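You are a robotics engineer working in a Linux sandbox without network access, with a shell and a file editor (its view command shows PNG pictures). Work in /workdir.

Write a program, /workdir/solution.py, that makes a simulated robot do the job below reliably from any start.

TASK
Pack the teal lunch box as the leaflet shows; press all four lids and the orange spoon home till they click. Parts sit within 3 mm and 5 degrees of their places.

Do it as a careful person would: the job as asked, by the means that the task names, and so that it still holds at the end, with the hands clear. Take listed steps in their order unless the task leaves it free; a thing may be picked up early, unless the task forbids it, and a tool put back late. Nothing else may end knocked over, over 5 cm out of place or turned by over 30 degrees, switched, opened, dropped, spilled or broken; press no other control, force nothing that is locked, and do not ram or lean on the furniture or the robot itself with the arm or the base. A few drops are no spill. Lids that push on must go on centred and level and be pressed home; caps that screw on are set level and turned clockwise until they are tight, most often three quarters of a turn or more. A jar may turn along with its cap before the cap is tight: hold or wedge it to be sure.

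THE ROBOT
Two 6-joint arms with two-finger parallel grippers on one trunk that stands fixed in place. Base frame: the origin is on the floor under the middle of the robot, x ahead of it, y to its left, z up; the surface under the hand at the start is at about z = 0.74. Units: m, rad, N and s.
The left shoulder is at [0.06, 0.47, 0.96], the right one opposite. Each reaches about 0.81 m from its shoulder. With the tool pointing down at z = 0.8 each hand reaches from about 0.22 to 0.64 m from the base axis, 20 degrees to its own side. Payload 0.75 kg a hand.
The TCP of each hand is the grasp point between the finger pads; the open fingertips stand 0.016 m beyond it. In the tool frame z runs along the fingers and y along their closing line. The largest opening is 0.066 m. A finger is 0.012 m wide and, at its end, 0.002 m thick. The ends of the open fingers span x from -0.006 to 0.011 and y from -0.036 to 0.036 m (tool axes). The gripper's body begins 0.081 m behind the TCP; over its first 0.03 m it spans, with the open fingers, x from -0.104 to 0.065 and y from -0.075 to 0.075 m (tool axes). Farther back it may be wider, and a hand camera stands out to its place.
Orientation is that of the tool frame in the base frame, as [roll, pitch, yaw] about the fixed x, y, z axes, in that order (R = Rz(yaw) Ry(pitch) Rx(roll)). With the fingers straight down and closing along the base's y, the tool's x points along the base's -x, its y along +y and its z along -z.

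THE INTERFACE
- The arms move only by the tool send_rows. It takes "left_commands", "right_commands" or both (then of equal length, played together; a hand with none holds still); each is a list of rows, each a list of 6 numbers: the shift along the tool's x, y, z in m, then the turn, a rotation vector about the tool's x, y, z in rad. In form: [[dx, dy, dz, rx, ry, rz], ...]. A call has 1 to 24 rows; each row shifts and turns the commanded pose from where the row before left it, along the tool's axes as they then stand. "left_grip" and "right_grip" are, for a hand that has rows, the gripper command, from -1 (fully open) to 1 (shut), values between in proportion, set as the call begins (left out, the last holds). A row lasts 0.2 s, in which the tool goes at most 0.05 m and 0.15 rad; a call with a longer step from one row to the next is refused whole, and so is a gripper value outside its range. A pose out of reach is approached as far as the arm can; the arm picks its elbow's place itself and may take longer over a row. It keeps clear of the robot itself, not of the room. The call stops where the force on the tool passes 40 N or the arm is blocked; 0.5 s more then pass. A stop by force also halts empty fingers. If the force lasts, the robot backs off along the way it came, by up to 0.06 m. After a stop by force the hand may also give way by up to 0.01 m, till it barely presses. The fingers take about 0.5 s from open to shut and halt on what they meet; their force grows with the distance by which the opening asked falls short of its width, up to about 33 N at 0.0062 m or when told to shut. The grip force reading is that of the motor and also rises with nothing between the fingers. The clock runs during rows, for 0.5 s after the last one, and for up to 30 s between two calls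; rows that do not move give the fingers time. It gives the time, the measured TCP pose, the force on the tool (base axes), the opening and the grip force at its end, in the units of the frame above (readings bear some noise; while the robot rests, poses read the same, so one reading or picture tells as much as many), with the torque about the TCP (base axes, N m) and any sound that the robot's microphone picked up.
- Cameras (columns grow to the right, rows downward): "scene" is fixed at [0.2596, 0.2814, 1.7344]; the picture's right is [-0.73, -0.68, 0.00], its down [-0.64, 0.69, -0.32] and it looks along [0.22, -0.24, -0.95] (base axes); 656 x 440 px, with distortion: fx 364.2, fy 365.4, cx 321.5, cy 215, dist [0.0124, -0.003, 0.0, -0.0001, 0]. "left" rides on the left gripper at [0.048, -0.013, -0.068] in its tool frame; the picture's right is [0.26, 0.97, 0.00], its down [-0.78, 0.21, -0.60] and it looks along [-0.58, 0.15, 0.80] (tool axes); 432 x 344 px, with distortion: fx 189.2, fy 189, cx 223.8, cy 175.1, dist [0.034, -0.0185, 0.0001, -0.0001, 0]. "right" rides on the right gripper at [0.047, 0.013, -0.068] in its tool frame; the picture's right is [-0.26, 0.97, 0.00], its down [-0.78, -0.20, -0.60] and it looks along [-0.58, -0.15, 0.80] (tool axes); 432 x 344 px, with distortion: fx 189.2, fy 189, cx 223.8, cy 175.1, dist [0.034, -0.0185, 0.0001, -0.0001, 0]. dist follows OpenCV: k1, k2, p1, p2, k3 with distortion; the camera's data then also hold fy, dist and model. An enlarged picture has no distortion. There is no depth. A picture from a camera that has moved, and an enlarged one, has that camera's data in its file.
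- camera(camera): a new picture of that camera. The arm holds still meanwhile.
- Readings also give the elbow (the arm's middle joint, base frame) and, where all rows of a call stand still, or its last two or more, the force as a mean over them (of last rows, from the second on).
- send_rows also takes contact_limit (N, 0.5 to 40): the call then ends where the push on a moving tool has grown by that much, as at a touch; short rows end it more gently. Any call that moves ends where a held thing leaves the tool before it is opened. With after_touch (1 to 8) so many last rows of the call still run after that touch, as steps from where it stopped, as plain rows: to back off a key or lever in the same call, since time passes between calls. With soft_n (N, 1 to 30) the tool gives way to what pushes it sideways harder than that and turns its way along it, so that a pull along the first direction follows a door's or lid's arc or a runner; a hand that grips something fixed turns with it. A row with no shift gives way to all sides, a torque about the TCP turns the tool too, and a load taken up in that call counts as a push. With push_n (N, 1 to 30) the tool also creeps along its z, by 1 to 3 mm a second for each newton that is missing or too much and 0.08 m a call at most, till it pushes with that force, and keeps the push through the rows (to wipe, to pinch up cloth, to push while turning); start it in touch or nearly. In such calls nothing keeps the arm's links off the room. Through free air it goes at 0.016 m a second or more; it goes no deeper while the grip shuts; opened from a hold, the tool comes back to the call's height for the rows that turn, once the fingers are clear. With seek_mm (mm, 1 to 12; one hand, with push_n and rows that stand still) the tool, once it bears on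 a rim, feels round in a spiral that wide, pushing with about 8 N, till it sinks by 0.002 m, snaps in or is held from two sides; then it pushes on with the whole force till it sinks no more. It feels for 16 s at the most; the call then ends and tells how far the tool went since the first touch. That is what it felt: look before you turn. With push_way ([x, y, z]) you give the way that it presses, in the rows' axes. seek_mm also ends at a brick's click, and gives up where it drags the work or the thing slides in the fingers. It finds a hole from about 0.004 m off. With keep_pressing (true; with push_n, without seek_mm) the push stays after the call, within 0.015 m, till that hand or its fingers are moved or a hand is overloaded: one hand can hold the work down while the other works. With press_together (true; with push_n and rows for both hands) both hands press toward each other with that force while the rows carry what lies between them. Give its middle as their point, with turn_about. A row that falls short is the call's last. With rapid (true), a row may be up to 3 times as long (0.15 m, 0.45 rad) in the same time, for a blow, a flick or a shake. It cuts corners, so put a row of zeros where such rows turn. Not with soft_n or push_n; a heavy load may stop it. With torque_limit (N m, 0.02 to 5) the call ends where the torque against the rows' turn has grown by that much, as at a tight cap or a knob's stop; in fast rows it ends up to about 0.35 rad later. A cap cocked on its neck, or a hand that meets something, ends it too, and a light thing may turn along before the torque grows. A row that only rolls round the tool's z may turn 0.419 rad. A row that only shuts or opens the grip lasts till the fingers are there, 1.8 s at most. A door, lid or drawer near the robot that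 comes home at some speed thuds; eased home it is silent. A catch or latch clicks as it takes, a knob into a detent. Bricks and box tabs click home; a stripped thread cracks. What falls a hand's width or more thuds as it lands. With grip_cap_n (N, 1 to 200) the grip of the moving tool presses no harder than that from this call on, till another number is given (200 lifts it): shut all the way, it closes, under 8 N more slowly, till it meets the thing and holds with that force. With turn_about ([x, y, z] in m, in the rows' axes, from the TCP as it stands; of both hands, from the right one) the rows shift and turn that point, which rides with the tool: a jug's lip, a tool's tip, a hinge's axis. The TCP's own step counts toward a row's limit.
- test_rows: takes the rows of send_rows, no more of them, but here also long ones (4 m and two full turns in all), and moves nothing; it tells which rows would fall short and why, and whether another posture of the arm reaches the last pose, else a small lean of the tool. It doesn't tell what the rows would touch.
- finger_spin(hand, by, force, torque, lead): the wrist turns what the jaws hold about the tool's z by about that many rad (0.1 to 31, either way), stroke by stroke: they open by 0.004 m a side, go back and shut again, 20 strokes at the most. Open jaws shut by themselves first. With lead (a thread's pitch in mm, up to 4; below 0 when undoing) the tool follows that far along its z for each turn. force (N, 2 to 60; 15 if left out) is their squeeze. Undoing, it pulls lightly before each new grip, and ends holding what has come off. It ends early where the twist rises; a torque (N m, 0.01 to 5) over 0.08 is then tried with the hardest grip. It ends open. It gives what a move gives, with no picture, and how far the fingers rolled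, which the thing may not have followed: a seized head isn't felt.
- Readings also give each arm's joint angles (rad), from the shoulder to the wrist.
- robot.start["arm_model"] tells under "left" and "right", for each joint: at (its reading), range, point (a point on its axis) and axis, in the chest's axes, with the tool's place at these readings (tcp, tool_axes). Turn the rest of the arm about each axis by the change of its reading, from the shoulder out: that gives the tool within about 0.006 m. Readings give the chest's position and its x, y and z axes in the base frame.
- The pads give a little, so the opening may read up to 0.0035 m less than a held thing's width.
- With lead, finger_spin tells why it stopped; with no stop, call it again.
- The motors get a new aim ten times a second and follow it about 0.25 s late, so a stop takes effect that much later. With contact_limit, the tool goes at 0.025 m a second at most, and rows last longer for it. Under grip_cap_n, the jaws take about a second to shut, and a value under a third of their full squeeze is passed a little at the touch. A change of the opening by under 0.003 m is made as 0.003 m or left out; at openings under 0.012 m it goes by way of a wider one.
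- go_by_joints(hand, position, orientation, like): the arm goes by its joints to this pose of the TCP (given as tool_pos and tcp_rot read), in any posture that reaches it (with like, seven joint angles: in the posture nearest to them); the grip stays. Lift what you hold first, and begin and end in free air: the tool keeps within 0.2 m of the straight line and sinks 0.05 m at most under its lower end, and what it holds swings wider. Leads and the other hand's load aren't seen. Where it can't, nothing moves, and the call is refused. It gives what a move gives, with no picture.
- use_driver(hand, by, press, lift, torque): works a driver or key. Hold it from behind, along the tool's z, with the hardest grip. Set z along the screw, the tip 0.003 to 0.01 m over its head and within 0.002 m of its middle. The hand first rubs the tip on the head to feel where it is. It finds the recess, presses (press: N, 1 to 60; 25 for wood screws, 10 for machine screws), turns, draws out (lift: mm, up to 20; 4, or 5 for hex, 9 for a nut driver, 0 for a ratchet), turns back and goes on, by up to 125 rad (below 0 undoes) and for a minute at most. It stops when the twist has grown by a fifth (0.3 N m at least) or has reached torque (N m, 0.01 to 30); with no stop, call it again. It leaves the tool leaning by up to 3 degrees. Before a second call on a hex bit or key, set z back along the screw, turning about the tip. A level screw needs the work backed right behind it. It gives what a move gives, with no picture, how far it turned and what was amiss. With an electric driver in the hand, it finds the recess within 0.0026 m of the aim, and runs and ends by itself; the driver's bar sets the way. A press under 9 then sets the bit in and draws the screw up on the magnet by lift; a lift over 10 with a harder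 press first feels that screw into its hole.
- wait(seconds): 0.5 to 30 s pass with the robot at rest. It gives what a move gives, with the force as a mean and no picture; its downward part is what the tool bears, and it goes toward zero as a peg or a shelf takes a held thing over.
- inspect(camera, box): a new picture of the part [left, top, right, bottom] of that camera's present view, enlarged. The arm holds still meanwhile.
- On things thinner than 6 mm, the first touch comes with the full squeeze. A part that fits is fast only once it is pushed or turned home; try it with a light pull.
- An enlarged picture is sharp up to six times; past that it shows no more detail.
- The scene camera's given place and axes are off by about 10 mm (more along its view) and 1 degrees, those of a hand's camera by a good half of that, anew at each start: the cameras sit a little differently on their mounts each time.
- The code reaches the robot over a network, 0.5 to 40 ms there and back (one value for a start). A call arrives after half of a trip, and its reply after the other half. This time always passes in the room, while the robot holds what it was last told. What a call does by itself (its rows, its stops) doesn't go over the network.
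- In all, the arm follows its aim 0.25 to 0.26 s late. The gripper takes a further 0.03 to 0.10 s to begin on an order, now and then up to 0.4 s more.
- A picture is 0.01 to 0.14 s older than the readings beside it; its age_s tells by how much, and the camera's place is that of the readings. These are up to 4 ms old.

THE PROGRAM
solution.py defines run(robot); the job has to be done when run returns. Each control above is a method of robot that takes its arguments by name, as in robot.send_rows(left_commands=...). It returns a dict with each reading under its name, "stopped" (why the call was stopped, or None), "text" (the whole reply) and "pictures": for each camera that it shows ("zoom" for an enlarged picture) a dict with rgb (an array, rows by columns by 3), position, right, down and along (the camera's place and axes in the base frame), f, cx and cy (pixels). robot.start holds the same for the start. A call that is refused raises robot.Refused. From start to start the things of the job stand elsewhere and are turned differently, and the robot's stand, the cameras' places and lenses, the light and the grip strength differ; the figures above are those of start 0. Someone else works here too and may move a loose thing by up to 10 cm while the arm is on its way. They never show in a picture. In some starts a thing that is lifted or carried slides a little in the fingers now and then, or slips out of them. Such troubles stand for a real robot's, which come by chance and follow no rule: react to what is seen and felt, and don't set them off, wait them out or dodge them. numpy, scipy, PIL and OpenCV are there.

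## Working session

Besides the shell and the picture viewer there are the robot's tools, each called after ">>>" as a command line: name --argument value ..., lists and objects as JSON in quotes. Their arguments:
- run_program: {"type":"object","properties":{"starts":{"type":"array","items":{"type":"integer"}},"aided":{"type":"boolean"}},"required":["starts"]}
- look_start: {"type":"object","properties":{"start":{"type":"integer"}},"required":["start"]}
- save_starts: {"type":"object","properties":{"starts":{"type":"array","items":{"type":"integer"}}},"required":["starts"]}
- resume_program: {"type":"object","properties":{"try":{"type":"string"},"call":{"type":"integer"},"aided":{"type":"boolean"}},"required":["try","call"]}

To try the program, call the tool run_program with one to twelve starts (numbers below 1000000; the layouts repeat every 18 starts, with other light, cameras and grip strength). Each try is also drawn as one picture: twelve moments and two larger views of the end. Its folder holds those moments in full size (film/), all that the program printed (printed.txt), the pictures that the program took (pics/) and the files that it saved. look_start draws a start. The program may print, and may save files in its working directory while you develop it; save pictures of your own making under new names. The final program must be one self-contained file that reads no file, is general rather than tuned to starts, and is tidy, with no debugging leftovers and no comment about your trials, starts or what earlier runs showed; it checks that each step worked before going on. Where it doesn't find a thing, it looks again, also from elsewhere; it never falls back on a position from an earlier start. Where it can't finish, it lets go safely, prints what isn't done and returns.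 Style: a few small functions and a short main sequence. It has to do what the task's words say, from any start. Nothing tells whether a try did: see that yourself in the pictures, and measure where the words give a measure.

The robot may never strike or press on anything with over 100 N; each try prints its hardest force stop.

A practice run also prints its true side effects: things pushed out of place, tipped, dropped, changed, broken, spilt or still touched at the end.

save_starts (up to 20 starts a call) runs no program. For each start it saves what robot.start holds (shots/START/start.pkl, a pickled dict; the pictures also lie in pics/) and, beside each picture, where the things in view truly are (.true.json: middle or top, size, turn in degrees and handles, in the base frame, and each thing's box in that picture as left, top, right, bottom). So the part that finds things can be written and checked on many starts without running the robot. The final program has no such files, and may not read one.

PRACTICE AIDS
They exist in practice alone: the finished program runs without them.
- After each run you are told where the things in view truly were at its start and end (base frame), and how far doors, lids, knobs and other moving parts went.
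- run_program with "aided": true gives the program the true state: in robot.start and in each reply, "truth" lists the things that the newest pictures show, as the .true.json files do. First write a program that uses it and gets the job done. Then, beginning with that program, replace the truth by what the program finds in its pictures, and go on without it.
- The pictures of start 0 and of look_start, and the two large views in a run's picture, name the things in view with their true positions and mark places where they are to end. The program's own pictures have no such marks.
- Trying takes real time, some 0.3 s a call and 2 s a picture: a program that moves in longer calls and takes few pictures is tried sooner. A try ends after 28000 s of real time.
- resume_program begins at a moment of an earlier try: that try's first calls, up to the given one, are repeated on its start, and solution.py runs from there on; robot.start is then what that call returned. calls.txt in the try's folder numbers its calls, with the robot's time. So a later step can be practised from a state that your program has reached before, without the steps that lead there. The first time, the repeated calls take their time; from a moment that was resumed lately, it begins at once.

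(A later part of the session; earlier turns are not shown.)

```bash
cd /workdir && cat src/30_vision.py; ./lg 028_start18 295 325
```

```text
# ---------------------------------------------------------------- fitting shapes to pictures

HUES = {  # each colour's range, as a stretch in the plane of warmth and greenness
    "green": (0.2 + 0.55j, 0.95 + 0.68j), "red": (0.85 - 0.28j, 2.1 - 0.4j), "yellow": (1.35 + 0.45j, 2.6 + 0.95j),
    "orange": (1.35 + 0.14j, 2.6 + 0.3j), "wood": (0.6 + 0.08j, 1.1 + 0.15j), "foil": (0.02j, 0.3 + 0.05j),
}
FOIL_GRAIN = 2 * MM  # how ragged the edge of crumpled foil looks
DETAILS = "any", "lit"  # the colours of faint edges, which are looked for only once the rest fits
CHANCE = np.random.default_rng(0)

Outline = namedtuple("Outline", "body piece points normals grain")


def likeness(rgb, colour):
    """A measure that is higher by one or more on a thing of this colour than beside it."""
    red, green, blue = np.moveaxis(np.log(rgb + 8), -1, 0)
    if colour in ("bright", "lit"):
        return 8 * green
    if colour == "dark":
        return -3 * np.maximum(red, np.maximum(green, blue))
    if colour == "teal":
        return 4.5 * np.minimum(green - red, 0.6)
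    if colour == "blue":
        return 5 * np.minimum(blue - green, 0.4)
    if colour == "cream":
        return 2.5 * red + 5 * np.minimum(red - blue, 0.45)
    start, end = HUES[colour]
    hue = red - blue + 1j * (green - (red + blue) / 2) - start
    return -2 * np.log(np.abs(hue - (hue / (end - start)).real.clip(0, 1) * (end - start)) + 0.15)


class Picture:
    """An undistorted picture and the frame of the camera that took it."""

    def __init__(self, data, camera):
        self.rgb = cv2.GaussianBlur(data["rgb"].astype(np.float32), (0, 0), 0.7)
        self.f, self.centre, self.camera = data["f"], np.array([data["cx"], data["cy"]]), camera
        self.size = np.array(self.rgb.shape[1::-1])
        self.maps = {}

    def project(self, points):
        local = apply(inv(self.camera.pose), points)
        depth = np.maximum(local[..., 2], 5 * MM)
        return local[..., :2] / depth[..., None] * self.f + self.centre, depth

    def contains(self, pixels):
        return ((pixels > 3) & (pixels < self.size - 4)).all(-1)

    def likeness(self, colour, x, y):
        if colour not in self.maps:
            self.maps[colour] = likeness(self.rgb, colour).astype(np.float32).ravel()
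        column, row = (np.clip(value + 0.5, 0, size - 1).astype(np.int32) for value, size in zip((x, y), self.size))
        return self.maps[colour].take(row * self.size[0] + column)


def outline(picture, body, piece, spacing):
    """Points along a piece's outline, in the body's frame, with their outward normals in the picture."""
    place = body.pose
    points = piece.cut(apply(inv(picture.camera.pose) @ place, piece.points)[:, 2] - 25 * MM)
    if len(points) < 3:
        return Outline(body, piece, points[:0], points[:0, :2], 1)
    pixels, depth = picture.project(apply(place, points))
    first = piece.corners(pixels)
    second = np.roll(first, -1)
    steps = pixels[second] - pixels[first]
    lengths = norm(steps, axis=1).clip(1e-9, 3000)
    lengths *= np.sqrt(50 / lengths).clip(0.5, 1)  # a long edge tells little more than a short one
    ends = np.cumsum(lengths)
    along = np.arange(spacing / 2, ends[-1], spacing)
    side = np.searchsorted(ends, along)
    a, b, share = first[side], second[side], 1 - (ends[side] - along) / lengths[side]
    share = (share * depth[a] / (share * depth[a] + (1 - share) * depth[b]))[:, None]
    normals = steps[side][:, ::-1] * (1, -1) / norm(steps[side], axis=1)[:, None]
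    grain = max(1, FOIL_GRAIN * picture.f / depth.mean()) if piece.colour == "foil" else 1
    samples = (1 - share) * points[a] + share * points[b]
    keep = samples[:, 2] > piece.floor
    if piece.colour in ("bright", "lit"):  # a top is brighter than its wall where that is in sight, and elsewhere may be lit
        rays, ways = samples - apply(inv(place), picture.camera.pose[:3, 3]), points[b] - points[a]
        keep = (np.cross(ways, rays)[:, 2] < -0.1 * norm(ways, axis=1) * norm(rays, axis=1)) == (piece.colour == "bright")
    return Outline(body, piece, samples[keep], normals[keep], grain)


def trace(picture, bodies, scene, fine=False, spacing=5, crop=True):
    """The outlines of bodies, as far as the scene leaves them in sight."""
    lines = [outline(picture, body, piece, spacing) for body in bodies for piece in body.pieces
             if piece.colour and (fine or piece.colour not in DETAILS)]
    world = np.vstack([np.zeros((0, 3))] + [apply(line.body.pose, line.points) for line in lines])
    seen = picture.contains(picture.project(world)[0]) | (not crop)
    owners = np.array([id(line.body) for line in lines for _ in line.points])
    for body in scene:
        back = inv(body.pose)
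        eye, local = apply(back, picture.camera.pose[:3, 3]), apply(back, world)
        for piece in body.pieces:
            if piece.planes is not None:
                seen[seen] = ~piece.hides(eye, local[seen], owners[seen] != id(body))
    keeps = np.split(seen, np.cumsum([len(line.points) for line in lines]))
    return [line._replace(points=line.points[keep], normals=line.normals[keep]) for line, keep in zip(lines, keeps) if keep.any()]


def tint(picture, body):
    """How much the inside of a body's outline speaks for or against it by its colour, from about -1 to 1."""
    piece = body.pieces[-1]
    x, y = picture.project(apply(body.pose, 0.7 * piece.points + 0.3 * piece.middle))[0].T
    return picture.likeness(piece.colour, x, y).mean() - 2.5 if piece.colour in HUES else 0


def contrast(picture, lines, shifts, margin, count):
    """For each shift of the lines, the share of about count of their points that lie within margin of a fitting edge."""
    back = inv(picture.camera.pose)
    every = max(1, sum(len(line.points) for line in lines) // count)
    total, used, first = np.zeros(len(shifts)), 0, 0
    for line in lines:
        points, normals = line.points[first::every], line.normals[first::every].astype(np.float32)
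        first = (first - len(line.points)) % every
        local = apply(back @ line.body.pose, points).astype(np.float32)
        x, y, z = (a[:, None] + b for a, b in zip((shifts @ back[:3, :3].T).astype(np.float32).T, local.T))
        scale = np.float32(picture.f) / np.maximum(z, 0.02)
        x, y = x * scale + np.float32(picture.centre[0]), y * scale + np.float32(picture.centre[1])
        dx, dy = normals.T * np.float32(margin * line.grain)
        inside, outside = (picture.likeness(line.piece.colour, x + k * dx, y + k * dy) for k in (-1, 1))
        total, used = total + np.clip(inside - outside, -0.3, 1).sum(1), used + len(points)
    return total / max(used, 1)


def best_shifts(sights, shifts, margin, usual=np.inf):
    """The shifts that lay lines best on pictures, with their scores, best first. A sight is a picture, lines and a sign."""
    def score(width, count):
        sizes = [np.sqrt(sum(len(line.points) for line in lines)) for _, lines, _ in sights]
        return sum(size * contrast(picture, lines, sign * shifts, width, count + 2 * len(lines))
                   for size, (picture, lines, sign) in zip(sizes, sights)) / max(sum(sizes), 1) - 0.03 * (norm(shifts, axis=1) / usual) ** 2
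    shifts = shifts[np.argsort(-score(margin, 12))[:60 + len(shifts) // 30]]
    scores = (score(margin, 130) + 0.3 * score(margin / 2, 130)) / 1.3
    order = np.argsort(-scores)
    return shifts[order], scores[order]


def find_edges(picture, line, reach):
    """For each point of a line, how many pixels outside it the three likeliest edges lie, and how clear they are (0 to 1)."""
    pixels, normals = picture.project(apply(line.body.pose, line.points))[0], line.normals * line.grain
    steps = np.arange(-reach - 3.5, reach + 3.6, 0.5)
    ray = pixels[:, None] + steps[:, None] * normals[:, None]
    profile = sum(cv2.remap(picture.rgb, (ray + aside * normals[:, None, ::-1] * (1, -1)).astype(np.float32), None,
                            cv2.INTER_LINEAR, borderMode=cv2.BORDER_REPLICATE) for aside in (-1.5, 0, 1.5)) / 3
    slope = norm(profile[:, 8:-4] - profile[:, 4:-8], axis=2) / (profile[:, 6:-6].max(2) + 40)
    fall = np.ones_like(slope)
    if line.piece.colour != "any":
        like = likeness(profile, line.piece.colour)
        fall = np.clip(like[:, 2:-10] - like[:, 10:-2], 0, 1)
        if line.piece.colour == "foil":
            slope = np.maximum(like[:, 4:-8] - like[:, 8:-4], 0) / 6
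    low, top, high, fall = slope[:, :-2], slope[:, 1:-1], slope[:, 2:], fall[:, 1:-1]
    clarity = np.minimum(top / 0.1, 1) * np.clip(2 * fall - 0.3, 0, 1)
    clarity *= (top >= low) & (top > high) & (clarity > 0.3)
    shifts = steps[7:-7] + 0.25 * np.clip((high - low) / np.maximum(2 * top - low - high, 1e-6), -1, 1)
    best = np.argsort(-clarity * np.sqrt(top) * np.exp(-0.5 * (steps[7:-7] / reach) ** 2))[:, :3]
    return np.take_along_axis(shifts, best, 1), np.take_along_axis(clarity, best, 1)


def sensitivity(picture, line):
    """By how many pixels a line's points move outward as they shift and turn about the origin."""
    world, normals = apply(line.body.pose, line.points), line.normals / line.grain
    pixels, depth = picture.project(world)
    slope = np.c_[normals * picture.f, -((pixels - picture.centre) * normals).sum(1)] / depth[:, None]
    slope = slope @ picture.camera.pose[:3, :3].T
    return np.c_[slope, np.cross(world, slope)]


def lever(frame):
    """The shift and turn about the origin that a small step of a frame amounts to."""
    axes = frame.parent.pose[:3, :3] if frame.parent else np.eye(3)
    return np.block([[axes, np.cross(frame.pose[:3, 3], axes, axis=0)], [np.zeros((3, 3)), axes]])


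@dataclass
class Match:
    """How an outline agrees with pictures: the hits among the count of its main points, and the same with its details."""
    hits: int = 0
    count: int = 0
    all_hits: int = 0
    all_count: int = 0

    def __add__(self, other):
        return Match(*np.add(astuple(self), astuple(other)))

    @property
    def share(self):
        return max(self.hits / (self.count + 4), 0.9 * self.all_hits / (self.all_count + 4))

    @property
    def merit(self):
        return 1.5 * self.all_hits - 0.5 * self.all_count


def total(matches, bodies):
    return sum((matches[body] for body in bodies if body in matches), Match())


class Guess:
    """Frames that may be moved, each with how far off its present pose may be. Steps count in these spreads."""

    def __init__(self, spreads):
        self.frames, self.spreads = list(spreads), np.array(list(spreads.values()))
        self.poses = self.present()

    def offsets(self):
        steps = [offset(first, frame.local) for first, frame in zip(self.poses, self.frames)]
        return (steps / np.maximum(self.spreads, 1e-9) * (self.spreads > 0)).ravel()

    def slopes(self, sights):
        """By how many pixels the points of lines in pictures move outward with each step."""
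        levers = [lever(frame) * spreads for frame, spreads in zip(self.frames, self.spreads)]
        return np.vstack([sensitivity(picture, line) @ np.hstack([
            ((frame in line.body.chain()) - (frame in picture.camera.chain())) * matrix
            for frame, matrix in zip(self.frames, levers)]) for picture, line in sights])

    def move(self, steps):
        for frame, step in zip(self.frames, steps.reshape(-1, 6) * self.spreads):
            frame.local = moved(frame.local, step)

    def present(self):
        return [frame.local for frame in self.frames]

    def restore(self, poses):
        for frame, local in zip(self.frames, poses):
            frame.local = local

    def undo(self):
        self.restore(self.poses)


def surprise(offsets):
    """How many points on edges it takes to make such offsets believable. Large ones do happen, as when a thing slips."""
    return 8 * np.log1p(offsets ** 2 / 4).sum(-1)


def settle(slopes, edges, clarity, offsets, trials, scales):
    """Draws each trial step toward the edges that are near it. Gives the best one, and its stiffness."""
    for scale in scales:
        misses = edges - (trials @ slopes.T)[..., None]
        weights = clarity / (1 + (misses / scale) ** 2) ** 2 / max(1, scale) ** 2
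        weights *= weights == weights.max(-1, keepdims=True)
        springs = 1.5 / (1 + (offsets + trials) ** 2 / 4)
        stiffness = (slopes.T * weights.sum(-1)[:, None]) @ slopes + springs[:, None] * np.eye(len(offsets))
        pull = (weights * misses).sum(-1) @ slopes - springs * (offsets + trials)
        trials = trials + np.linalg.solve(stiffness, pull[..., None])[..., 0]
    gains = (clarity / (1 + (edges - (trials @ slopes.T)[..., None]) ** 2)).max(-1).sum(-1)
    best = (gains - surprise(offsets + trials)).argmax()
    return trials[best], stiffness[best]


def search(slopes, edges, clarity, offsets, scales, leaps):
    """The step that lays most points on edges. In a leap, points that lie on none are tried on those around them."""
    step, stiffness = settle(slopes, edges, clarity, offsets, np.zeros((1, len(offsets))), scales)
    for _ in range(leaps):
        misses = edges - (slopes @ step)[:, None]
        ways = np.linalg.solve(stiffness, slopes.T).T
        play = (ways * slopes).sum(1, keepdims=True) + 0.001
        odds = np.cumsum(clarity * np.sqrt(play.clip(max=4)) * ((np.abs(misses) < 1.3) * clarity == 0).all(1, keepdims=True))
        rows, which = np.unravel_index(np.searchsorted(odds, odds[-1] * CHANCE.random(24)), edges.shape)
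        ways = ways[rows] / play[rows] * misses[rows, which, None]
        step, stiffness = settle(slopes, edges, clarity, offsets, step + np.vstack([0 * step, ways]), (3, 2, 1.4, 1))
    return step


def fit(pictures, bodies, scene, guess, rounds=((6, 0), (4, 0), (2, 0), (2, 0))):
    """Moves the frames of a guess till the bodies fit the pictures, and tells how well each body then matches.

    Each round has a reach in pixels and a number of leaps.
    """
    matches = {body: Match() for body in bodies}
    for reach, leaps in rounds:
        sights = [(picture, line) for picture in pictures for line in trace(picture, bodies, scene, fine=reach <= 10)]
        if not sights:
            return matches
        edges, clarity = map(np.vstack, zip(*(find_edges(*sight, reach) for sight in sights)))
        slopes, offsets = guess.slopes(sights), guess.offsets()
        step, used = -offsets, slopes.any(0)
        step[used] = search(slopes[:, used], edges, clarity, offsets[used], min(reach, 8) * np.array([0.6, 0.4, 0.3]), leaps)
        guess.move(step)
    hits = ((np.abs(edges - (slopes @ step)[:, None]) < 1.3) & (clarity > 0)).any(1)
    for (_, line), good in zip(sights, np.split(hits, np.cumsum([len(line.points) for _, line in sights]))):
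        main = line.piece.colour not in DETAILS
        matches[line.body] += Match(main * good.sum(), main * len(good), good.sum(), len(good))
    return matches
295 look l [0.1 0.1 -0.1 0 0 0] r [-0.1 0 0 0 0 0] tealunbox:.72/147 redsalpot:.68/73
295  in box [0.2 44.5 15.3 -0.1 -1.4 74.7] tilt [2] map-true [-0.1 2.2 0.3]
297 lower True [0 -0.5 1.6 -0.4 0 -0.1]
299 look l [0.1 0.1 0.1 0 0.1 0] r [-0.1 0 0.1 0.1 0 0] tealunbox:.72/143 redsalpot:.63/61
299  in box [0.5 44.5 4.7 -0.2 -0.8 74.9] tilt [2] map-true [0.3 1.3 -0.2]
306 look l [0.1 -0.3 0.1 0.1 -0.3 0] r [-0.1 0 0 0 0 0] tealunbox:.70/167 redsalpot:.81/71
306 END red salsa pot [1.2 0 0] done true [-1 44 -5] yaw -154 tilt [0] map-true [-0.1 0.5 0.4]
306 choose_stand -> (array([365.4, 10.9]), -89, None) cpu 1
306 fetch yellow queso pot
306 choose_grip -> ('[0 0 26.9] [-24 0 0]', '[-24 0 0]') cpu 0.1
309 look l [-2.7 2.1 -2.1 -0.8 -0.9 0.1] yelquepot:.25/64
309 TROUBLE yellow queso pot: the yellow queso pot is not where it was
311 take_stock
313 look l [0.1 -0.5 2.2 -0.3 -0.1 0] tealunbox:.69/149
314 look s [0.1 0.4 -2.5 0 0 0] tealunbox:.97/150
315 look s [0 0 -0.7 0 0 0] tealunbox:.94/60
316 look s [-0.2 -0.1 0.2 0 0 -0.1] tealunbox:.93/71
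316 find_again yellow queso pot
319 look l [-7 4.9 4.7 -0.2 0.1 -0.1] tealunbox:.66/10
319 seek -> True cpu 0.8
319 choose_stand -> (array([364.7, 10.9]), -89, None) cpu 1
319 fetch yellow queso pot
319 choose_grip -> ('[0 0 26.9] [-24 0 0]', '[-24 0 0]') cpu 0.1
322 look l [1.9 2.1 -0.7 -2.1 -1 -0.5] yelquepot:.29/64
322 TROUBLE yellow queso pot: the yellow queso pot is not where it was
324 take_stock
```

```bash
cd /workdir && cat src/20_shapes.py | sed -n 1,199p; cat show; cat dev/w.py
```

```text
# ---------------------------------------------------------------- shapes, in mm from the middle of a thing's foot

class Piece:
    """A convex solid. If it has a colour, its outline is looked for, from the height floor up.

    Within its halo, the edges of other things can't be told from its own.
    """

    def __init__(self, points, colour=None, solid=True, floor=-np.inf, halo=0):
        self.points, self.colour, self.floor, self.halo = np.vstack(points) * MM, colour, floor * MM, halo * MM
        self.middle = (self.points.min(0) + self.points.max(0)) / 2
        self.radius = norm(self.points - self.middle, axis=1).max()
        self.planes = np.unique(ConvexHull(self.points).equations.round(7), axis=0) if solid else None

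    def edges(self, spacing):
        """Points along the solid's edges, and across its faces."""
        pairs = {tuple(sorted(pair)) for face in ConvexHull(self.points).simplices for pair in combinations(face, 2)}
        return np.vstack([np.linspace(a, b, int(norm(b - a) / spacing) + 2) for a, b in self.points[list(pairs)]])

    def cut(self, depths):
        """Its part in front of a plane, given how far its points lie before that."""
        front, back = depths > 0, depths <= 0
        share = (depths[front, None] / (depths[front, None] - depths[back]))[..., None]
        crossings = self.points[front, None] * (1 - share) + self.points[back] * share
        return np.vstack([self.points[front], crossings.reshape(-1, 3)])

    def corners(self, pixels):
        return cv2.convexHull(pixels.astype(np.float32), returnPoints=False)[:, 0]

    def hides(self, eye, points, foreign):
        rays = points - eye
        hidden = norm(np.cross(rays, self.middle - eye), axis=1) < (self.radius + self.halo) * norm(rays, axis=1)
        normals = self.planes[:, :3]
        slope = rays[hidden] @ normals.T + 1e-12
        crossing = -(normals @ eye + self.planes[:, 3] + 0.3 * MM - self.halo * foreign[hidden, None]) / slope
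        hidden[hidden] = np.where(slope < 0, crossing, 0).max(1) < np.where(slope > 0, crossing, 1).min(1).clip(max=1)
        return hidden


class Line(Piece):
    """A closed edge, with its colour on the left as seen from above."""

    def __init__(self, points, colour):
        super().__init__(points, colour, solid=False)

    def cut(self, depths):
        ahead, deeper = np.roll(self.points, -1, 0), np.roll(depths, -1)
        crossings = self.points + (ahead - self.points) * (depths / (depths - deeper + 1e-12))[:, None]
        return np.stack([self.points, crossings], 1)[np.c_[depths > 0, depths * deeper < 0]]

    def corners(self, pixels):
        return np.arange(len(pixels))[::-1]


class Face(Line):
    """The rim of a face, which shows only from the front."""

    def corners(self, pixels):
        return super().corners(pixels)[:None if cv2.contourArea(pixels.astype(np.float32), oriented=True) < 0 else 1]


class Space(Piece):
    """Room to be kept out of, which hides nothing."""

    def hides(self, eye, points, foreign):
        return np.zeros(len(points), bool)


class Body(Frame):
    """A thing. It looks the same after a turn by period degrees; if ends is 2, only details tell one end from the other.

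    A thin one may lean, or hang high, in what holds it.
    """

    def __init__(self, name, pieces, period=360, ends=1, thin=False):
        super().__init__(np.eye(4))
        self.askew = spread(0, 0, 1.5, 2.5, 2.5, 0) * thin
        self.name, self.pieces, self.period, self.ends, self.found = name, pieces, period * DEG, ends, False
        self.symmetries = np.array([at(yaw=yaw) for yaw in range(0, 360, period)])
        self.points = np.vstack([piece.points for piece in pieces])
        self.radius = norm(self.points[:, :2], axis=1).max()
        self.middle = np.array([0, 0, self.points[:, 2].max() / 2])


def circle(radius, z, x=0, y=0):
    angles = np.arange(48) * np.pi / 24
    return np.c_[x + radius * np.cos(angles), y + radius * np.sin(angles), np.full(48, z)]


def rounded(length, width, radius, z):
    angles = (np.arange(4)[:, None] + np.linspace(0, 1, 4)).ravel() * np.pi / 2
    centres = np.repeat([(1, 1), (-1, 1), (-1, -1), (1, -1)], 4, axis=0) * (length / 2 - radius, width / 2 - radius)
    return np.c_[centres + radius * np.c_[np.cos(angles), np.sin(angles)], np.full(16, z)]


def slab(length, width, radius, *levels):
    """A rounded block; each level is a height and how far the sides stand in there."""
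    return [rounded(length - 2 * inset, width - 2 * inset, max(radius - inset, 0.1), z) for z, inset in levels]


def lathe(*levels):
    return [circle(radius, z) for z, radius in levels]


def block(xs, ys, zs):
    return list(product(xs, ys, zs))


def box_shape():
    pieces = [Piece(slab(228, 158, 5.6, (1, 0), (57.8, 0.2)), "teal", solid=False, floor=15),
              Line(rounded(227.6, 157.6, 5.4, 57.8), "bright"), Line(rounded(222.4, 152.4, 2.8, 57.8)[::-1], "bright"),
              Line(rounded(222.4, 152.4, 2.8, 57.8)[::-1], "lit"), Line(rounded(227.6, 157.6, 5.4, 0.5), "any"), Piece(block((-111, 111), (-76, 76), (0, 4)))]
    for side in (1, -1):
        pieces += [Piece(block([111 * side], (-77, 77), (0, 57.8)) + block([113.8 * side], (-74, 74), (0, 57.8))),
                   Piece(block((-112, 112), [76 * side], (0, 57.8)) + block((-109, 109), [78.8 * side], (0, 57.8))),
                   Piece(block((107 * side, 111 * side), (8, 17), (4, 50))),
                   Piece(block((17.5 + 16 * side, 26.5 + 16 * side), (-76, -72), (4, 50)))]
    return pieces + [Line(circle(r, z, x, 45), "any") for x in (-70, 0, 70) for r, z in ((23.25, 4.3), (25.06, 8.1))]


def divider_shape(length, ribs=()):
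    half = length / 2
    top = [(-half, -1.5, 46), (half, -1.5, 46), (half, 1.5, 46), (-half, 1.5, 46)]
    return ([Piece(block((-half, half), (-1.5, 1.5), (0, 46)), "cream"), Line(top, "bright")]
            + [Piece(block((x - 1, x + 1), (-5.5, -1), (0, 39)), "any") for x in ribs])


def box_lid_shape():
    clips = [block((30 * end, 38 * end), (-50 + 6.3 * side, -50 + 9.3 * side), (9, 17.6)) for end in (1, -1) for side in (1, -1)]
    return [Piece(slab(232, 162, 7.7, (6, 0.5), (6.5, 0), (8.5, 0), (9, 0.5)), "teal", halo=2.5),
            Line(rounded(231.4, 161.4, 7.4, 8.7), "bright"), Line(rounded(231.6, 161.6, 7.5, 6.2), "bright"),
            Piece(slab(222, 152, 4, (0, 2), (2, 0), (6, 0))), Line(rounded(220, 150, 4, 1), "any"),
            Piece(slab(89.7, 16.1, 2.5, (9, 0), (25, 0), (26.4, 0.6), (27, 2)), "cream"),
            Piece(block((-50.4, -47), (-59, -41), (9, 16.3)), "cream")] + [Piece(clip, "cream") for clip in clips]


def spoon_shape():
    bowl = np.vstack(lathe((0, 4), (1.5, 8.2), (4, 11.7), (7.5, 14.9), (9.3, 16))) * (1.36, 1, 1) + (45.3, 0, 0)
    return [Piece(block((-66.6, 25), (-5.9, 5.9), (0.2, 9.8)), "orange"), Piece(bowl, "orange")]


def pot_shape(colour):
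    return [Piece(lathe((0, 21.2), (1.2, 22.4), (39.3, 25), (40, 24.4)), colour)]


def pot_lid_shape(colour):
    return [Piece(lathe((0, 28.5), (10, 28.5), (11, 27.5)), colour)]


def burrito_shape():
    """A roll of rounded square section with flat ends. Only its upper part looks silver; the rest mirrors what is around it."""
    unit, turned = circle(1, 0)[:, [2, 0, 1]], (-1, -1, 1)
    square = np.sign(unit) * np.abs(unit) ** 0.72 * (0, 17.7, 18.2)
    rim = 0.83 * square + (49.7, 0, 18)
    half = np.vstack([square + (39.5, 0, 18), rim, (52.9, 0, 18)])
    silver = np.vstack([radius * unit + (x, 0, 21) for x, radius in ((43, 15), (48, 13), (50, 9))])
    return [Space([half, half * turned], "any"), Face([rim], "any"), Face([rim * turned], "any"), Piece([silver, silver * turned], "foil")]


def ice_shape():
    return [Piece(slab(72, 20, 3, (0, 3), (0.9, 0.9), (3, 0), (42, 0), (44.1, 0.9), (45, 3)), "blue")]


def mandarin_shape():
    return [Piece(lathe(*zip((0, 2, 6, 12, 18, 25, 31, 35, 37), (12, 18, 22.6, 24.85, 25, 24.2, 21.5, 16, 10))), "orange")]


def tray_shape(width, colour):
    rims = [block((side * width / 2, side * (width / 2 - 6)), (-168, 168), (0, 11)) for side in (1, -1)]
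    rims += [block((4 - width / 2, width / 2 - 4), (side * 172, side * 166), (0, 11)) for side in (1, -1)]
    return [Piece(slab(width, 344, 14, (1, 0), (9, 0)), colour, solid=False), Piece(slab(width, 344, 14, (0, 0), (4, 0))), *map(Space, rims)]


def surroundings_shape(width, inward):
    """Around a tray whose y leads away from the robot: the table's edge, the leaflet behind it, and others' things beside it."""
    along = (-inward * (width / 2 + 200), inward * (width / 2 + 300))
    blocks = [block(along, (-400, -205), (0, 3)), block((along[0], -inward * (width / 2 + 40)), (-172, 210), (0, 60))]
    return [Space(corners) for corners in blocks + [block(along, (207 + 20 * k, 400), (0, 60 + 60 * k)) for k in range(4)]]


def finger_section(side, behind):
    """The corners of a finger so far behind its tip, in the tool's axes and with the fingers shut."""
    return block((-1.04 - 0.34 * behind, 8.6 + 0.206 * behind),
                 (side * (0.1 + 0.088 * behind), side * (1.6 + 0.43 * behind)), [16 - behind])


def finger_shape(side):
    return [Piece(finger_section(side, 0) + finger_section(side, 34), "dark"),
            Piece(block((-15, 18), (side * 1, side * 19), [-16]) + block((-33, 30), (side * 2, side * 28), (-34, -66)))]


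def forearm_shape():
    return [Piece(block((-45, 45), (-45, 45), (-40, 340)))]


def palm_shape():
    return [Piece(block((-104, 65), (-75, 75), (-130, -81))), Piece(block((-45, 45), (-45, 45), (-260, -130)))]
#!/bin/bash
# show RUN cols names... : overlays side by side into pics/a.png
cd /workdir; rm -f pics/a.png; python3 - "$@" <<'PY'
import sys,cv2,numpy as np,glob
run,cols,names=sys.argv[1],int(sys.argv[2]),sys.argv[3:]
ims=[]
for n in names:
    r=run
    if ':' in n: r,n=n.split(':')
    f=f'runs/{r}/v{int(n[:-1]):04d}{n[-1]}.jpg'; im=cv2.resize(cv2.imread(f),(864,688))
    w=min(864,1728//cols); im=cv2.resize(im,(w,w*688//864),interpolation=cv2.INTER_AREA); cv2.putText(im,r+' '+n,(4,16),0,.5,(255,255,255),1); ims.append(im)
while len(ims)%cols: ims.append(ims[0]*0)
cv2.imwrite('pics/a.png',np.vstack([np.hstack(ims[i:i+cols]) for i in range(0,len(ims),cols)]))
PY
# offline helpers on top of the real sources
import sys, glob, pickle, time, json, os
sys.path.insert(0, '/workdir/dev')
from sheet import load, pic, mosaic, sheet
for f in sorted(glob.glob('/workdir/src/*.py')): exec(compile(open(f).read(), f, 'exec'))
exec(open('/workdir/dev/rec.py').read().replace("open('log.txt', 'w')", "sys.stdout").replace('def run(', 'def run_('))
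def given(p): return pose(p['position'], Rotation.from_matrix(np.array([p['right'], p['down'], p['along']]).T).as_matrix())
draw = overlay
def ms(M): return ' '.join(f'{short(b.name)}:{m.share:.2f}/{m.count}' for b, m in M.items() if m.count)
def eul(m): return f'{apply(m, TIP) / MM} {Rotation.from_matrix(m[:3, :3] @ about_y(np.pi)).as_euler("yxz") / DEG}'
def true_bench(s):
    """a bench with the map filled from the truth of a saved start"""
    class F: start = pickle.load(open(f'/workdir/shots/{s}/start.pkl', 'rb'))
    tr = json.load(open(glob.glob(f'/workdir/shots/{s}/pics/*scene.true.json')[0])); tr = tr if isinstance(tr, list) else tr.get('things', tr)
    b = Bench(F); jobs = list_jobs(b); tr = list(tr)
    for t in b.kit[:]:
        x = next(x for x in tr if x['name'] == t.name); tr.remove(x)
        t.local = flat(*x['centre'][:2], TABLE + .004 * (t is not b.box), x['yaw'] * DEG); t.found = True
    tray = b.add('tray', tray_shape(268, 'dark'), 180); tray.local = jobs[0].thing.local @ at(0, -83, -4)
    board = b.add('board', tray_shape(228, 'wood'), 180)
    pots = np.mean([j.thing.pose[:3, 3] for j in jobs[3:6]], 0); P = sorted((j.thing.pose[:2, 3] for j in jobs[3:6]), key=lambda p: p[1]); y = np.arctan2(*(P[2] - P[0])[::-1]) + np.pi
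    board.local = flat(*pots[:2], TABLE, y) @ at(0, -133)
    for t, w, i in ((tray, 268, -1), (board, 228, 1)):
        t.found = True; u = b.add('surroundings', surroundings_shape(w, i)); u.parent, u.found = t, True
    b.trays = [board, tray]
    return b, jobs
class Replay:
    """the looks of a run, with the map as it stood before each"""
    def __init__(s, run):
        s.L = pickle.load(open(f'/workdir/runs/{run}/log.pkl', 'rb')); s.S = pickle.load(open(f'/workdir/runs/{run}/states.pkl', 'rb'))
    def at(s, n, which=0):
        global TAP
        e = [x for x in s.S if x[0] == n][which]; st = e[-1]
        class F: start = s.L[0][2]
        b = Bench(F); jobs = list_jobs(b)
        for nm in st['names'][len(b.kit):]:
            if nm == 'surroundings': b.add(nm, surroundings_shape(*((228, 1) if b.kit[-1].name == 'board' else (268, -1))))
            else: b.add(nm, tray_shape(*((228, 'wood') if nm == 'board' else (268, 'dark'))), 180)
        fr = b.kit + [f for h in (*b.hands, b.overhead) for f in (h.tool, h.camera)]; b.overhead.doubt = st.get('over', 1); b.trays = [t for t in b.kit if t.name in ('board', 'tray')]
        for h, d in zip(b.hands, st['hands']):
            h.__dict__.update(d); h.load = b.kit[d['load']] if d['load'] is not None else None; h.read = h.forward(h.q); h.forearm.local = d.get('arm', h.forearm.local)
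            for f, w in zip(h.fingers, (1, -1)): f.local = pose((0, w * h.width / 2, 0))
        for f, (l, p, fo) in zip(fr, st['frames']): f.local, f.parent, f.found = l, fr[p] if p is not None else None, fo
        P = {}
        for side in e[2]:
            h = getattr(b, side.replace('scene', 'overhead')); r = [x[2] for x in s.L[:n] if x[0] == 'inspect' and x[1]['camera'] == side][-1]; P[h] = Picture(r['pictures']['zoom'], h.camera)
        class T: truth = ([x[2]['truth'] for x in s.L[:n] if x[2].get('truth')] or [[]])[-1]; log = []; time = 0
        TAP = T
        focus = b.kit[e[3]] if len(e) > 5 and e[3] is not None else None
        return b, jobs, P, focus, {b.kit[k]: v for k, v in e[-2].items()}
def views(b, P, k=2): return [overlay(p, b.things() + h.fingers, b.scene(), k) for h, p in P.items()]
def save(ims, cols=2):
    w = min(864, 1728 // cols); ims = [cv2.resize(i, (w, w * 688 // 864), interpolation=cv2.INTER_AREA) for i in ims]
    while len(ims) % cols: ims.append(ims[0] * 0)
    cv2.imwrite('/workdir/pics/a.png', np.vstack([np.hstack(ims[i:i + cols]) for i in range(0, len(ims), cols)])[..., ::-1])
def track(run, lo, hi, side, spot=TIP, frame=None):
    """the read pose after each call, against the first, in the box's axes"""
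    R = Replay(run); n = max(x[0] for x in R.S if x[0] <= lo); b = R.at(n, -1)[0]; h = getattr(b, side); A = b.box.pose[:3, :3]; first = None
    if h.load is not None and spot is TIP: spot = apply(h.load.local, h.load.middle)
    for i in range(lo - 1, hi):
        nm, kw, r, _ = R.L[i]
        if side + '_tool_pos' not in r: continue
        Arm.note(h, r); m = h.read @ pose(spot)
        if first is None: first = m; q0 = h.q
        o = offset(first, m); print(i + 1, nm[:4], len(kw.get(side + '_commands', [])), o[:3] @ A / MM, o[3:] @ A / DEG, 'dq', np.round((h.q - q0) * 1000).astype(int), 'F', np.array(r[side + '_force']) @ A, round(r[side + '_grip_width'] / MM, 1), r.get('heard') or '')
def follow(run, lo, hi, side, name, near=None):
    """the true pose of a thing in the box after each call, beside the read fingertips"""
    L = pickle.load(open(f'/workdir/runs/{run}/log.pkl', 'rb')); first = None; box = None
    for i in range(hi):
        nm, kw, r, _ = L[i]; T = r.get('truth') or []
        box = next((x for x in T if x['name'] == 'teal lunch box'), box)
        if i < lo - 1 or nm != 'send_rows': continue
        B = flat(*box['centre'][:2], TABLE, box['yaw'] * DEG); A = B[:3, :3]
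        tip = apply(pose(r[side + '_tool_pos'], Rotation.from_euler('xyz', r[side + '_tcp_rot']).as_matrix()), TIP)
        if first is None: first = tip
        c = sorted((x for x in T if x['name'] == name), key=lambda x: norm(tip[:2] - x['centre'][:2]))[:1]
        print(i + 1, len(kw.get(side + '_commands', [])), 'tip', (tip - first) @ A / MM, 'w %.1f' % (r[side + '_grip_width'] / MM), 'F', np.array(r[side + '_force']) @ A, *[f"thing {apply(inv(B), x['centre']) / MM} {x['yaw'] - box['yaw']:.0f} t{x.get('tilt')}" for x in c], 'box', box['centre'][:2])
def joints(run, lo, hi, side):
    """commanded and read joints, call by call"""
    R = Replay(run); e = max((x for x in R.S if x[0] <= lo), key=lambda x: x[0]); n = e[0]; b = R.at(n, -1)[0]; h = getattr(b, side); cmd = h.command; q0 = h.q; print('lead', (h.lead * 1000).round().astype(int).tolist(), 'q', q0)
    for i in range(n, hi):
        nm, kw, r, _ = R.L[i]
        if side + '_commands' not in kw: continue
        for row in kw[side + '_commands']: cmd = cmd @ pose(row[:3], turn(row[3:]))
        Arm.note(h, r)
        if i >= lo - 1: print(i + 1, len(kw[side + '_commands']), 'aim', np.round((h.solve(cmd) - q0) * 1000).astype(int), 'q', np.round((h.q - q0) * 1000).astype(int), 'aim-q', np.round((h.solve(cmd) - h.q) * 1000).astype(int), apply(h.read, TIP) / MM)
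```

```bash
cd /workdir && cat dev/rec.py; ls runs/028_start18/pics | sed -n 1,3p; ./show 028_start18 2 309l 322l 319l 315s
```

```text
import pickle, time, os, traceback
np.set_printoptions(precision=2, suppress=True, linewidth=220)
LOG = open('log.txt', 'w'); U = spread(1, 1, 1, 1, 1, 1); TAP = None; T0 = time.time()
import builtins
def say(*a): builtins.print(f'[{len(TAP.log)} {TAP.time:.0f} {time.time() - T0:.0f}]', *a, file=LOG, flush=True)
class Tap:
    """records every call"""
    def __init__(s, robot):
        s.r = robot; s.start = robot.start; s.Refused = robot.Refused; s.log = [('start', {}, dict(robot.start), None)]; s.tag = None; s.truth = {}; s.time = 0; s.limit = 2600; s.seen = {}; s.see(robot.start)
    def see(s, r):
        if r.get('truth'): s.truth = r['truth']; s.seen.update({x['name']: [x] for x in s.truth})
    def __getattr__(s, name):
        def f(**kw):
            if s.time > s.limit: raise TimeoutError
            r = getattr(s.r, name)(**kw); s.log.append((name, kw, r, s.tag)); s.see(r); s.time = r.get('time', s.time)
            odd = {k: v for k, v in r.items() if v is not None and ('out of reach' in k or not k.startswith(('left', 'right', 'chest'))) and 'times;' not in k and 'allow a turn' not in k and 'so far' not in k and k not in ('text', 'truth', 'pictures', 'time')}
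            if odd or any(w in r.get('text', '') for w in ('click', 'thud', 'sound', 'heard')): say('   !!', odd, [l for l in r['text'].split('\n') if any(w in l for w in ('click', 'thud', 'sound', 'heard'))])
            return r
        return f
    def save(s): pickle.dump(s.log, open('log.pkl', 'wb'))
def overlay(P, bodies, scene, k=2, reach=2, gamma=0.75):
    im = (255 * (np.clip(P.rgb, 0, 255) / 255) ** gamma).astype(np.uint8)
    im = cv2.resize(im, None, fx=k, fy=k, interpolation=cv2.INTER_CUBIC)
    for l in trace(P, bodies, scene, fine=True):
        e, c = find_edges(P, l, reach); j = (np.abs(e) + 99 * (c == 0)).argmin(1); m, c = e[np.arange(len(j)), j], c[np.arange(len(j)), j]; px = P.project(apply(l.body.pose, l.points))[0]
        for u, mm, cc in zip(px, m, c):
            col = (0, 255, 0) if cc > 0 and abs(mm) < 0.6 else (255, 255, 0) if cc > 0 and abs(mm) < 1.3 else (255, 0, 0) if cc > 0 else (255, 0, 255)
            cv2.circle(im, tuple(np.round(((u + .5) * k - .5) * 8).astype(int)), 9, col, -1, cv2.LINE_AA, 3)
    return im
def short(n): return ''.join(w[:3] for w in n.split())
def state(b):
    fr = b.kit + [f for h in (*b.hands, b.overhead) for f in (h.tool, h.camera)]
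    return dict(frames=[(f.local.copy(), fr.index(f.parent) if f.parent else None, f.found) for f in fr], names=[t.name for t in b.kit], over=b.overhead.doubt,
                hands=[dict(bias=h.bias.copy(), memories=h.memories[-1:], doubt=h.doubt, q=h.q.copy(), width=h.width, load=b.kit.index(h.load) if h.load else None, arm=h.forearm.local, lead=h.lead.copy(), command=h.command.copy()) for h in b.hands])
STATES = []
def versus(b, thing, host):
    """map and truth: thing in the host's frame"""
    def true(t):
        c = [x for x in TAP.truth if x['name'] == t.name] or getattr(TAP, 'seen', {}).get(t.name) if t is host else [x for x in TAP.truth if x['name'] == t.name]
        if not c: return None
        x = min(c, key=lambda x: norm(t.pose[:2, 3] - SHIFT[0] - x['centre'][:2])); return flat(*x['centre'], x['yaw'] * DEG)
    SHIFT = [np.zeros(2)]; h = true(host)
    if h is None: return ''
    SHIFT[0] = host.pose[:2, 3] - h[:2, 3]; a = true(thing)
    if a is None or h is None: return ''
    m = inv(h) @ a
    c = lambda t: pose((t.points.min(0) + t.points.max(0)) / 2); e = inv(host.pose @ c(host)) @ thing.pose @ c(thing)
    return f'true {m[:3, 3] / MM} yaw {yaw_of(m) / DEG:.0f} tilt {[x.get("tilt") for x in TAP.truth if x["name"] == thing.name]} map-true {(e - m)[:3, 3] / MM}'
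def spy():
    g = globals(); adjust = Bench.adjust
    def adjust2(b, pictures, focus=None, loose=(), fixed=()):
        before = {h: h.tool.local for h in pictures}; n = len(TAP.log); STATES.append((n, TAP.tag, [h.side for h in pictures], focus and b.kit.index(focus), {b.kit.index(k): v for k, v in dict(loose).items()}, state(b)))
        M = adjust(b, pictures, focus, loose, fixed)
        say('  look', *[f'{h.side[0]} {offset(before[h], h.tool.local) / U}' for h in pictures], ' '.join(f'{short(t.name)}:{m.share:.2f}/{m.count}' for t, m in M.items() if m.count > 9))
        for h, P in pictures.items():
            cv2.imwrite(f'v{n:04d}{h.side[0]}.jpg', overlay(P, b.things() + h.fingers, b.scene())[..., ::-1])
            if h.load: say('    in hand', h.load.local[:3, 3] / MM, Rotation.from_matrix(h.load.local[:3, :3]).as_euler('xyz') / DEG, ' in box', offset(np.eye(4), inv(b.box.pose) @ h.load.pose) / U, versus(b, h.load, b.box))
        return M
    Bench.adjust = adjust2
    swoop = Arm.swoop
    def swoop2(h, top, goal, spot, wrist):
        n = len(TAP.log); swoop(h, top, goal, spot, wrist); say('  swoop', len(TAP.log) - n, offset(goal @ pose(spot), h.read @ pose(spot)) / U, 'dq', (h.q[3:] - wrist) * 1000)
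    tv = g['travel']
    def tv2(b, h, goal):
        r = h.reading(goal); tv(b, h, goal); say('  swoop travel', h.side[0], offset(r, h.read) / U)
    g['travel'] = tv2
    Arm.swoop = swoop2
    lower = Hand.lower
    def lower2(h, spot, *goals):
        ok = lower(h, spot, *goals); say('  lower', ok, offset(goals[-1] @ pose(spot), h.tool.pose @ pose(spot)) / U); return ok
    Hand.lower = lower2
    press = Arm.press
    def press2(h, *a, **k):
        r = h.read; n = len(TAP.log); ok = press(h, *a, **k); say('  press', offset(r, h.read) / U, ' '.join('%.1f:%.0f%s' % ((x[2][h.side + '_tool_pos'][2] - r[2, 3]) / MM, x[2][h.side + '_force'][2], '*' * bool(x[2].get('heard'))) for x in TAP.log[n:])); return ok
    Arm.press = press2
    wr = Hand.wriggle
    def wr2(h, spot, goal, sway):
        wr(h, spot, goal, sway); say('  wriggle', offset(goal @ pose(spot), h.tool.pose @ pose(spot)) / U)
    Hand.wriggle = wr2
    slid = Bench.has_slid
    def slid2(b, h, P):
        l = h.load.local; r = slid(b, h, P)
        if r: say('SLID', offset(l, h.load.local) / U)
        return r
    Bench.has_slid = slid2
    g['print'] = lambda *a: say('TROUBLE', *a)
    cs = g['check_seat']
    def cs2(b, job):
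        try: cs(b, job)
        finally: say('END', job.thing.name, np.array(job.misfit()) / U[[0, 0, 3]], 'done' * job.done, versus(b, job.thing, b.box))
    g['check_seat'] = cs2
    grip = Hand.grip
    def grip2(h, w, *a):
        grip(h, w, *a); say(f'  grip {h.side[0]} {w / MM:.1f} -> {h.width / MM:.1f}', TAP.log[-1][2][h.side + '_grip_force'])
    Hand.grip = grip2
    def traced(name, show):
        f = g[name]
        def f2(*a, **k):
            say(name, *[x.thing.name if isinstance(x, Job) else getattr(x, 'name', getattr(x, 'side', '')) for x in a[1:]]); t = time.process_time()
            r = f(*a, **k)
            if show: say(' ', name, '->', show(r, *a), f'cpu {time.process_time() - t:.1f}')
            return r
        g[name] = f2
    def eul(m): return f'{apply(m, TIP) / MM} {Rotation.from_matrix(m[:3, :3] @ about_y(np.pi)).as_euler("yxz") / DEG}'
    for name, show in dict(seek=lambda r, *a: r, find_again=None, tamp=None, put_back=None, fetch=None, deliver=None, take_stock=None, choose_grip=lambda r, *a: (eul(r[0]), eul(r[1])[-16:]), choose_seat=lambda r, *a: (round(yaw_of(r[0]) / DEG), round(r[1] / MM, 1)),
                           choose_stand=lambda r, b, *a: (b.box.pose[:2, 3] / MM, round(yaw_of(b.box.pose) / DEG), r and (r[0].side, eul(r[1]), r[3][:2, 3] / MM, round(yaw_of(r[3]) / DEG)))).items():
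        if name in g: traced(name, show)
real_run = globals().get('run')
def main(R):
    g = globals(); pk = g['pack']
    def pk2(b, job, rest): R.tag = job.thing.name; return pk(b, job, rest)
    g['pack'] = pk2
    real_run(R)
def run(robot):
    global TAP
    TAP = Tap(robot); spy()
    try: main(TAP)
    except Exception: say(traceback.format_exc())
    finally: TAP.save(); pickle.dump(STATES, open('states.pkl', 'wb')); say('cpu', time.process_time())
000_left.json
000_left.png
000_right.json
```

View /workdir/pics/a.png

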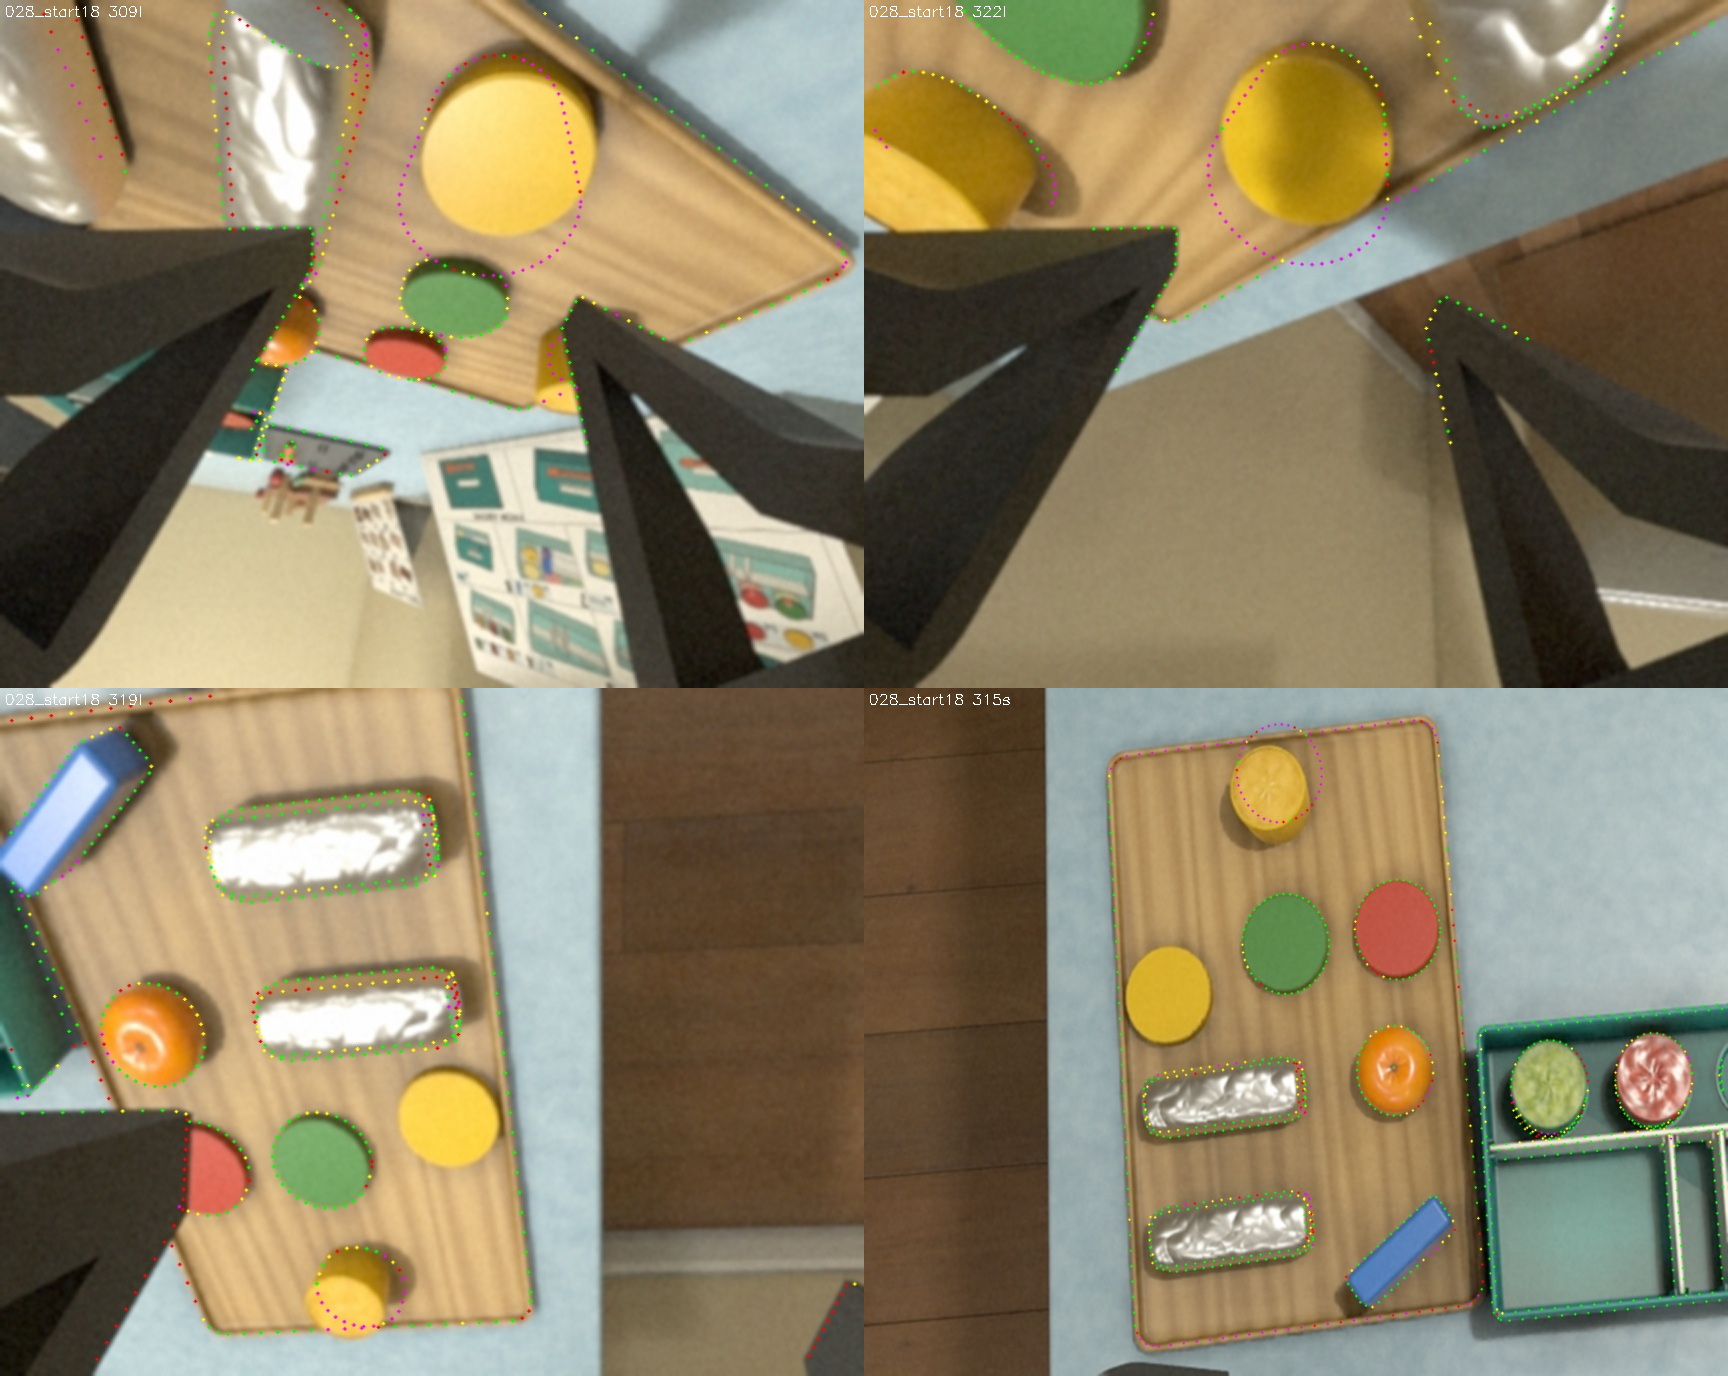

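```bash
cd /workdir && ./lg 028_start18 1 40 -v | head -40; ls runs/028_start18/v00[0-3]*
```

```text
4 swoop travel l [-2.1 1.6 4.2 -1.1 -0.8 0.3]
5 swoop travel r [-2.1 -0.8 3.6 0.8 -0.8 -0.1]
6 look s [0 0 0 0 0 0]
6 look s [0.1 0.6 -0.2 -0.1 0 0.1] tealunbox:.74/110
6 seek -> True cpu 2.9
7 swoop travel l [-0.1 0.2 0.6 0.4 -1.2 -0.6]
8 look l [-1 -1.3 0.6 3.3 -1.9 -1.1] tealunbox:.79/146
9 look s [0 0 0.3 0 0 0] tealunbox:.95/75
9 look s [0 0 -0.2 0 0 0] tealunbox:.95/76
9 seek -> True cpu 2.2
10 grip l 65.9 -> 66.1 0
11 swoop travel l [0.4 1 -1.2 -0.8 0.1 0.1]
12 look l [15.3 0.1 -5 -0.5 1.9 -0.8] tealunbox:.71/41
13 swoop travel l [-0.3 -1.4 -1.8 -0.8 -0.2 -0.1]
14 look l [-1.2 5.7 4.2 -0.8 -0.4 -0.7] tealunbox:.58/18
14 seek -> True cpu 2.2
15 swoop travel l [-2.5 2 4.3 -0.9 -0.7 0.3]
16 look l [0.9 2.1 -0.5 0 0 -0.6] tealunbox:.81/160
17 look s [0 0.1 -0.4 0 0 0] tealunbox:.88/91
17 look s [0 0 -0.2 0 0 0] tealunbox:.87/91
17 seek -> True cpu 1.8
18 grip r 65.9 -> 66.1 0
19 swoop travel r [-1.4 -1.1 -1.6 0.8 0 0.3]
20 look r [20.2 1.9 1.1 1.9 0.4 -0.9] tealunbox:.69/27
20 look r [-0.1 -0.1 -0.1 0 0.1 0] tealunbox:.69/28
20 look r [-0.3 -0.2 0.2 -0.1 0.1 0] tealunbox:.78/28
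20 seek -> True cpu 3
21 look l [0.1 0.4 -0.7 0.1 0 0] tealunbox:.80/170
22 look r [-0.1 0.1 0.2 -0.1 -0.1 0.1] tealunbox:.80/52
22 choose_stand -> (array([482.6, -0.4]), -89, ('left', '[-75 -77.5 48] [0 0 0]', array([362.6, 7.6]), -89)) cpu 1.8
23 swoop travel r [-2.5 -2.7 -3.4 0.3 0 0]
24 look r [-7.6 -0.5 1.6 0.7 0.7 -0.8] tealunbox:.80/143
25 grip l 65.9 -> 66.1 0.1
26 swoop travel l [0.2 -2.1 -0.4 -0.3 -0.2 -0.1]
27 look l [9.7 3.9 3.6 -0.7 1.1 -1.7] tealunbox:.85/55
29 swoop 2 [0.4 -1.2 0.3 -0.6 -1.1 0] dq [-9.1 -9.6 8.4]
30 look l [0 0.2 -1.9 -0.3 0 0] tealunbox:.62/50
32 swoop 2 [-1 1.7 0.6 -0.1 -0.4 0.1] dq [-4.9 7.3 4.4]
33 swoop 1 [0.7 -0.3 0.2 -0.4 -0.7 0] dq [-5.2 3.6 3.2]
34 grip l 20 -> 20.6 0.2
runs/028_start18/v0006s.jpg
runs/028_start18/v0008l.jpg
runs/028_start18/v0009s.jpg
runs/028_start18/v0012l.jpg
runs/028_start18/v0014l.jpg
runs/028_start18/v0016l.jpg
runs/028_start18/v0017s.jpg
runs/028_start18/v0020r.jpg
runs/028_start18/v0021l.jpg
runs/028_start18/v0022r.jpg
runs/028_start18/v0024r.jpg
runs/028_start18/v0027l.jpg
runs/028_start18/v0030l.jpg
```

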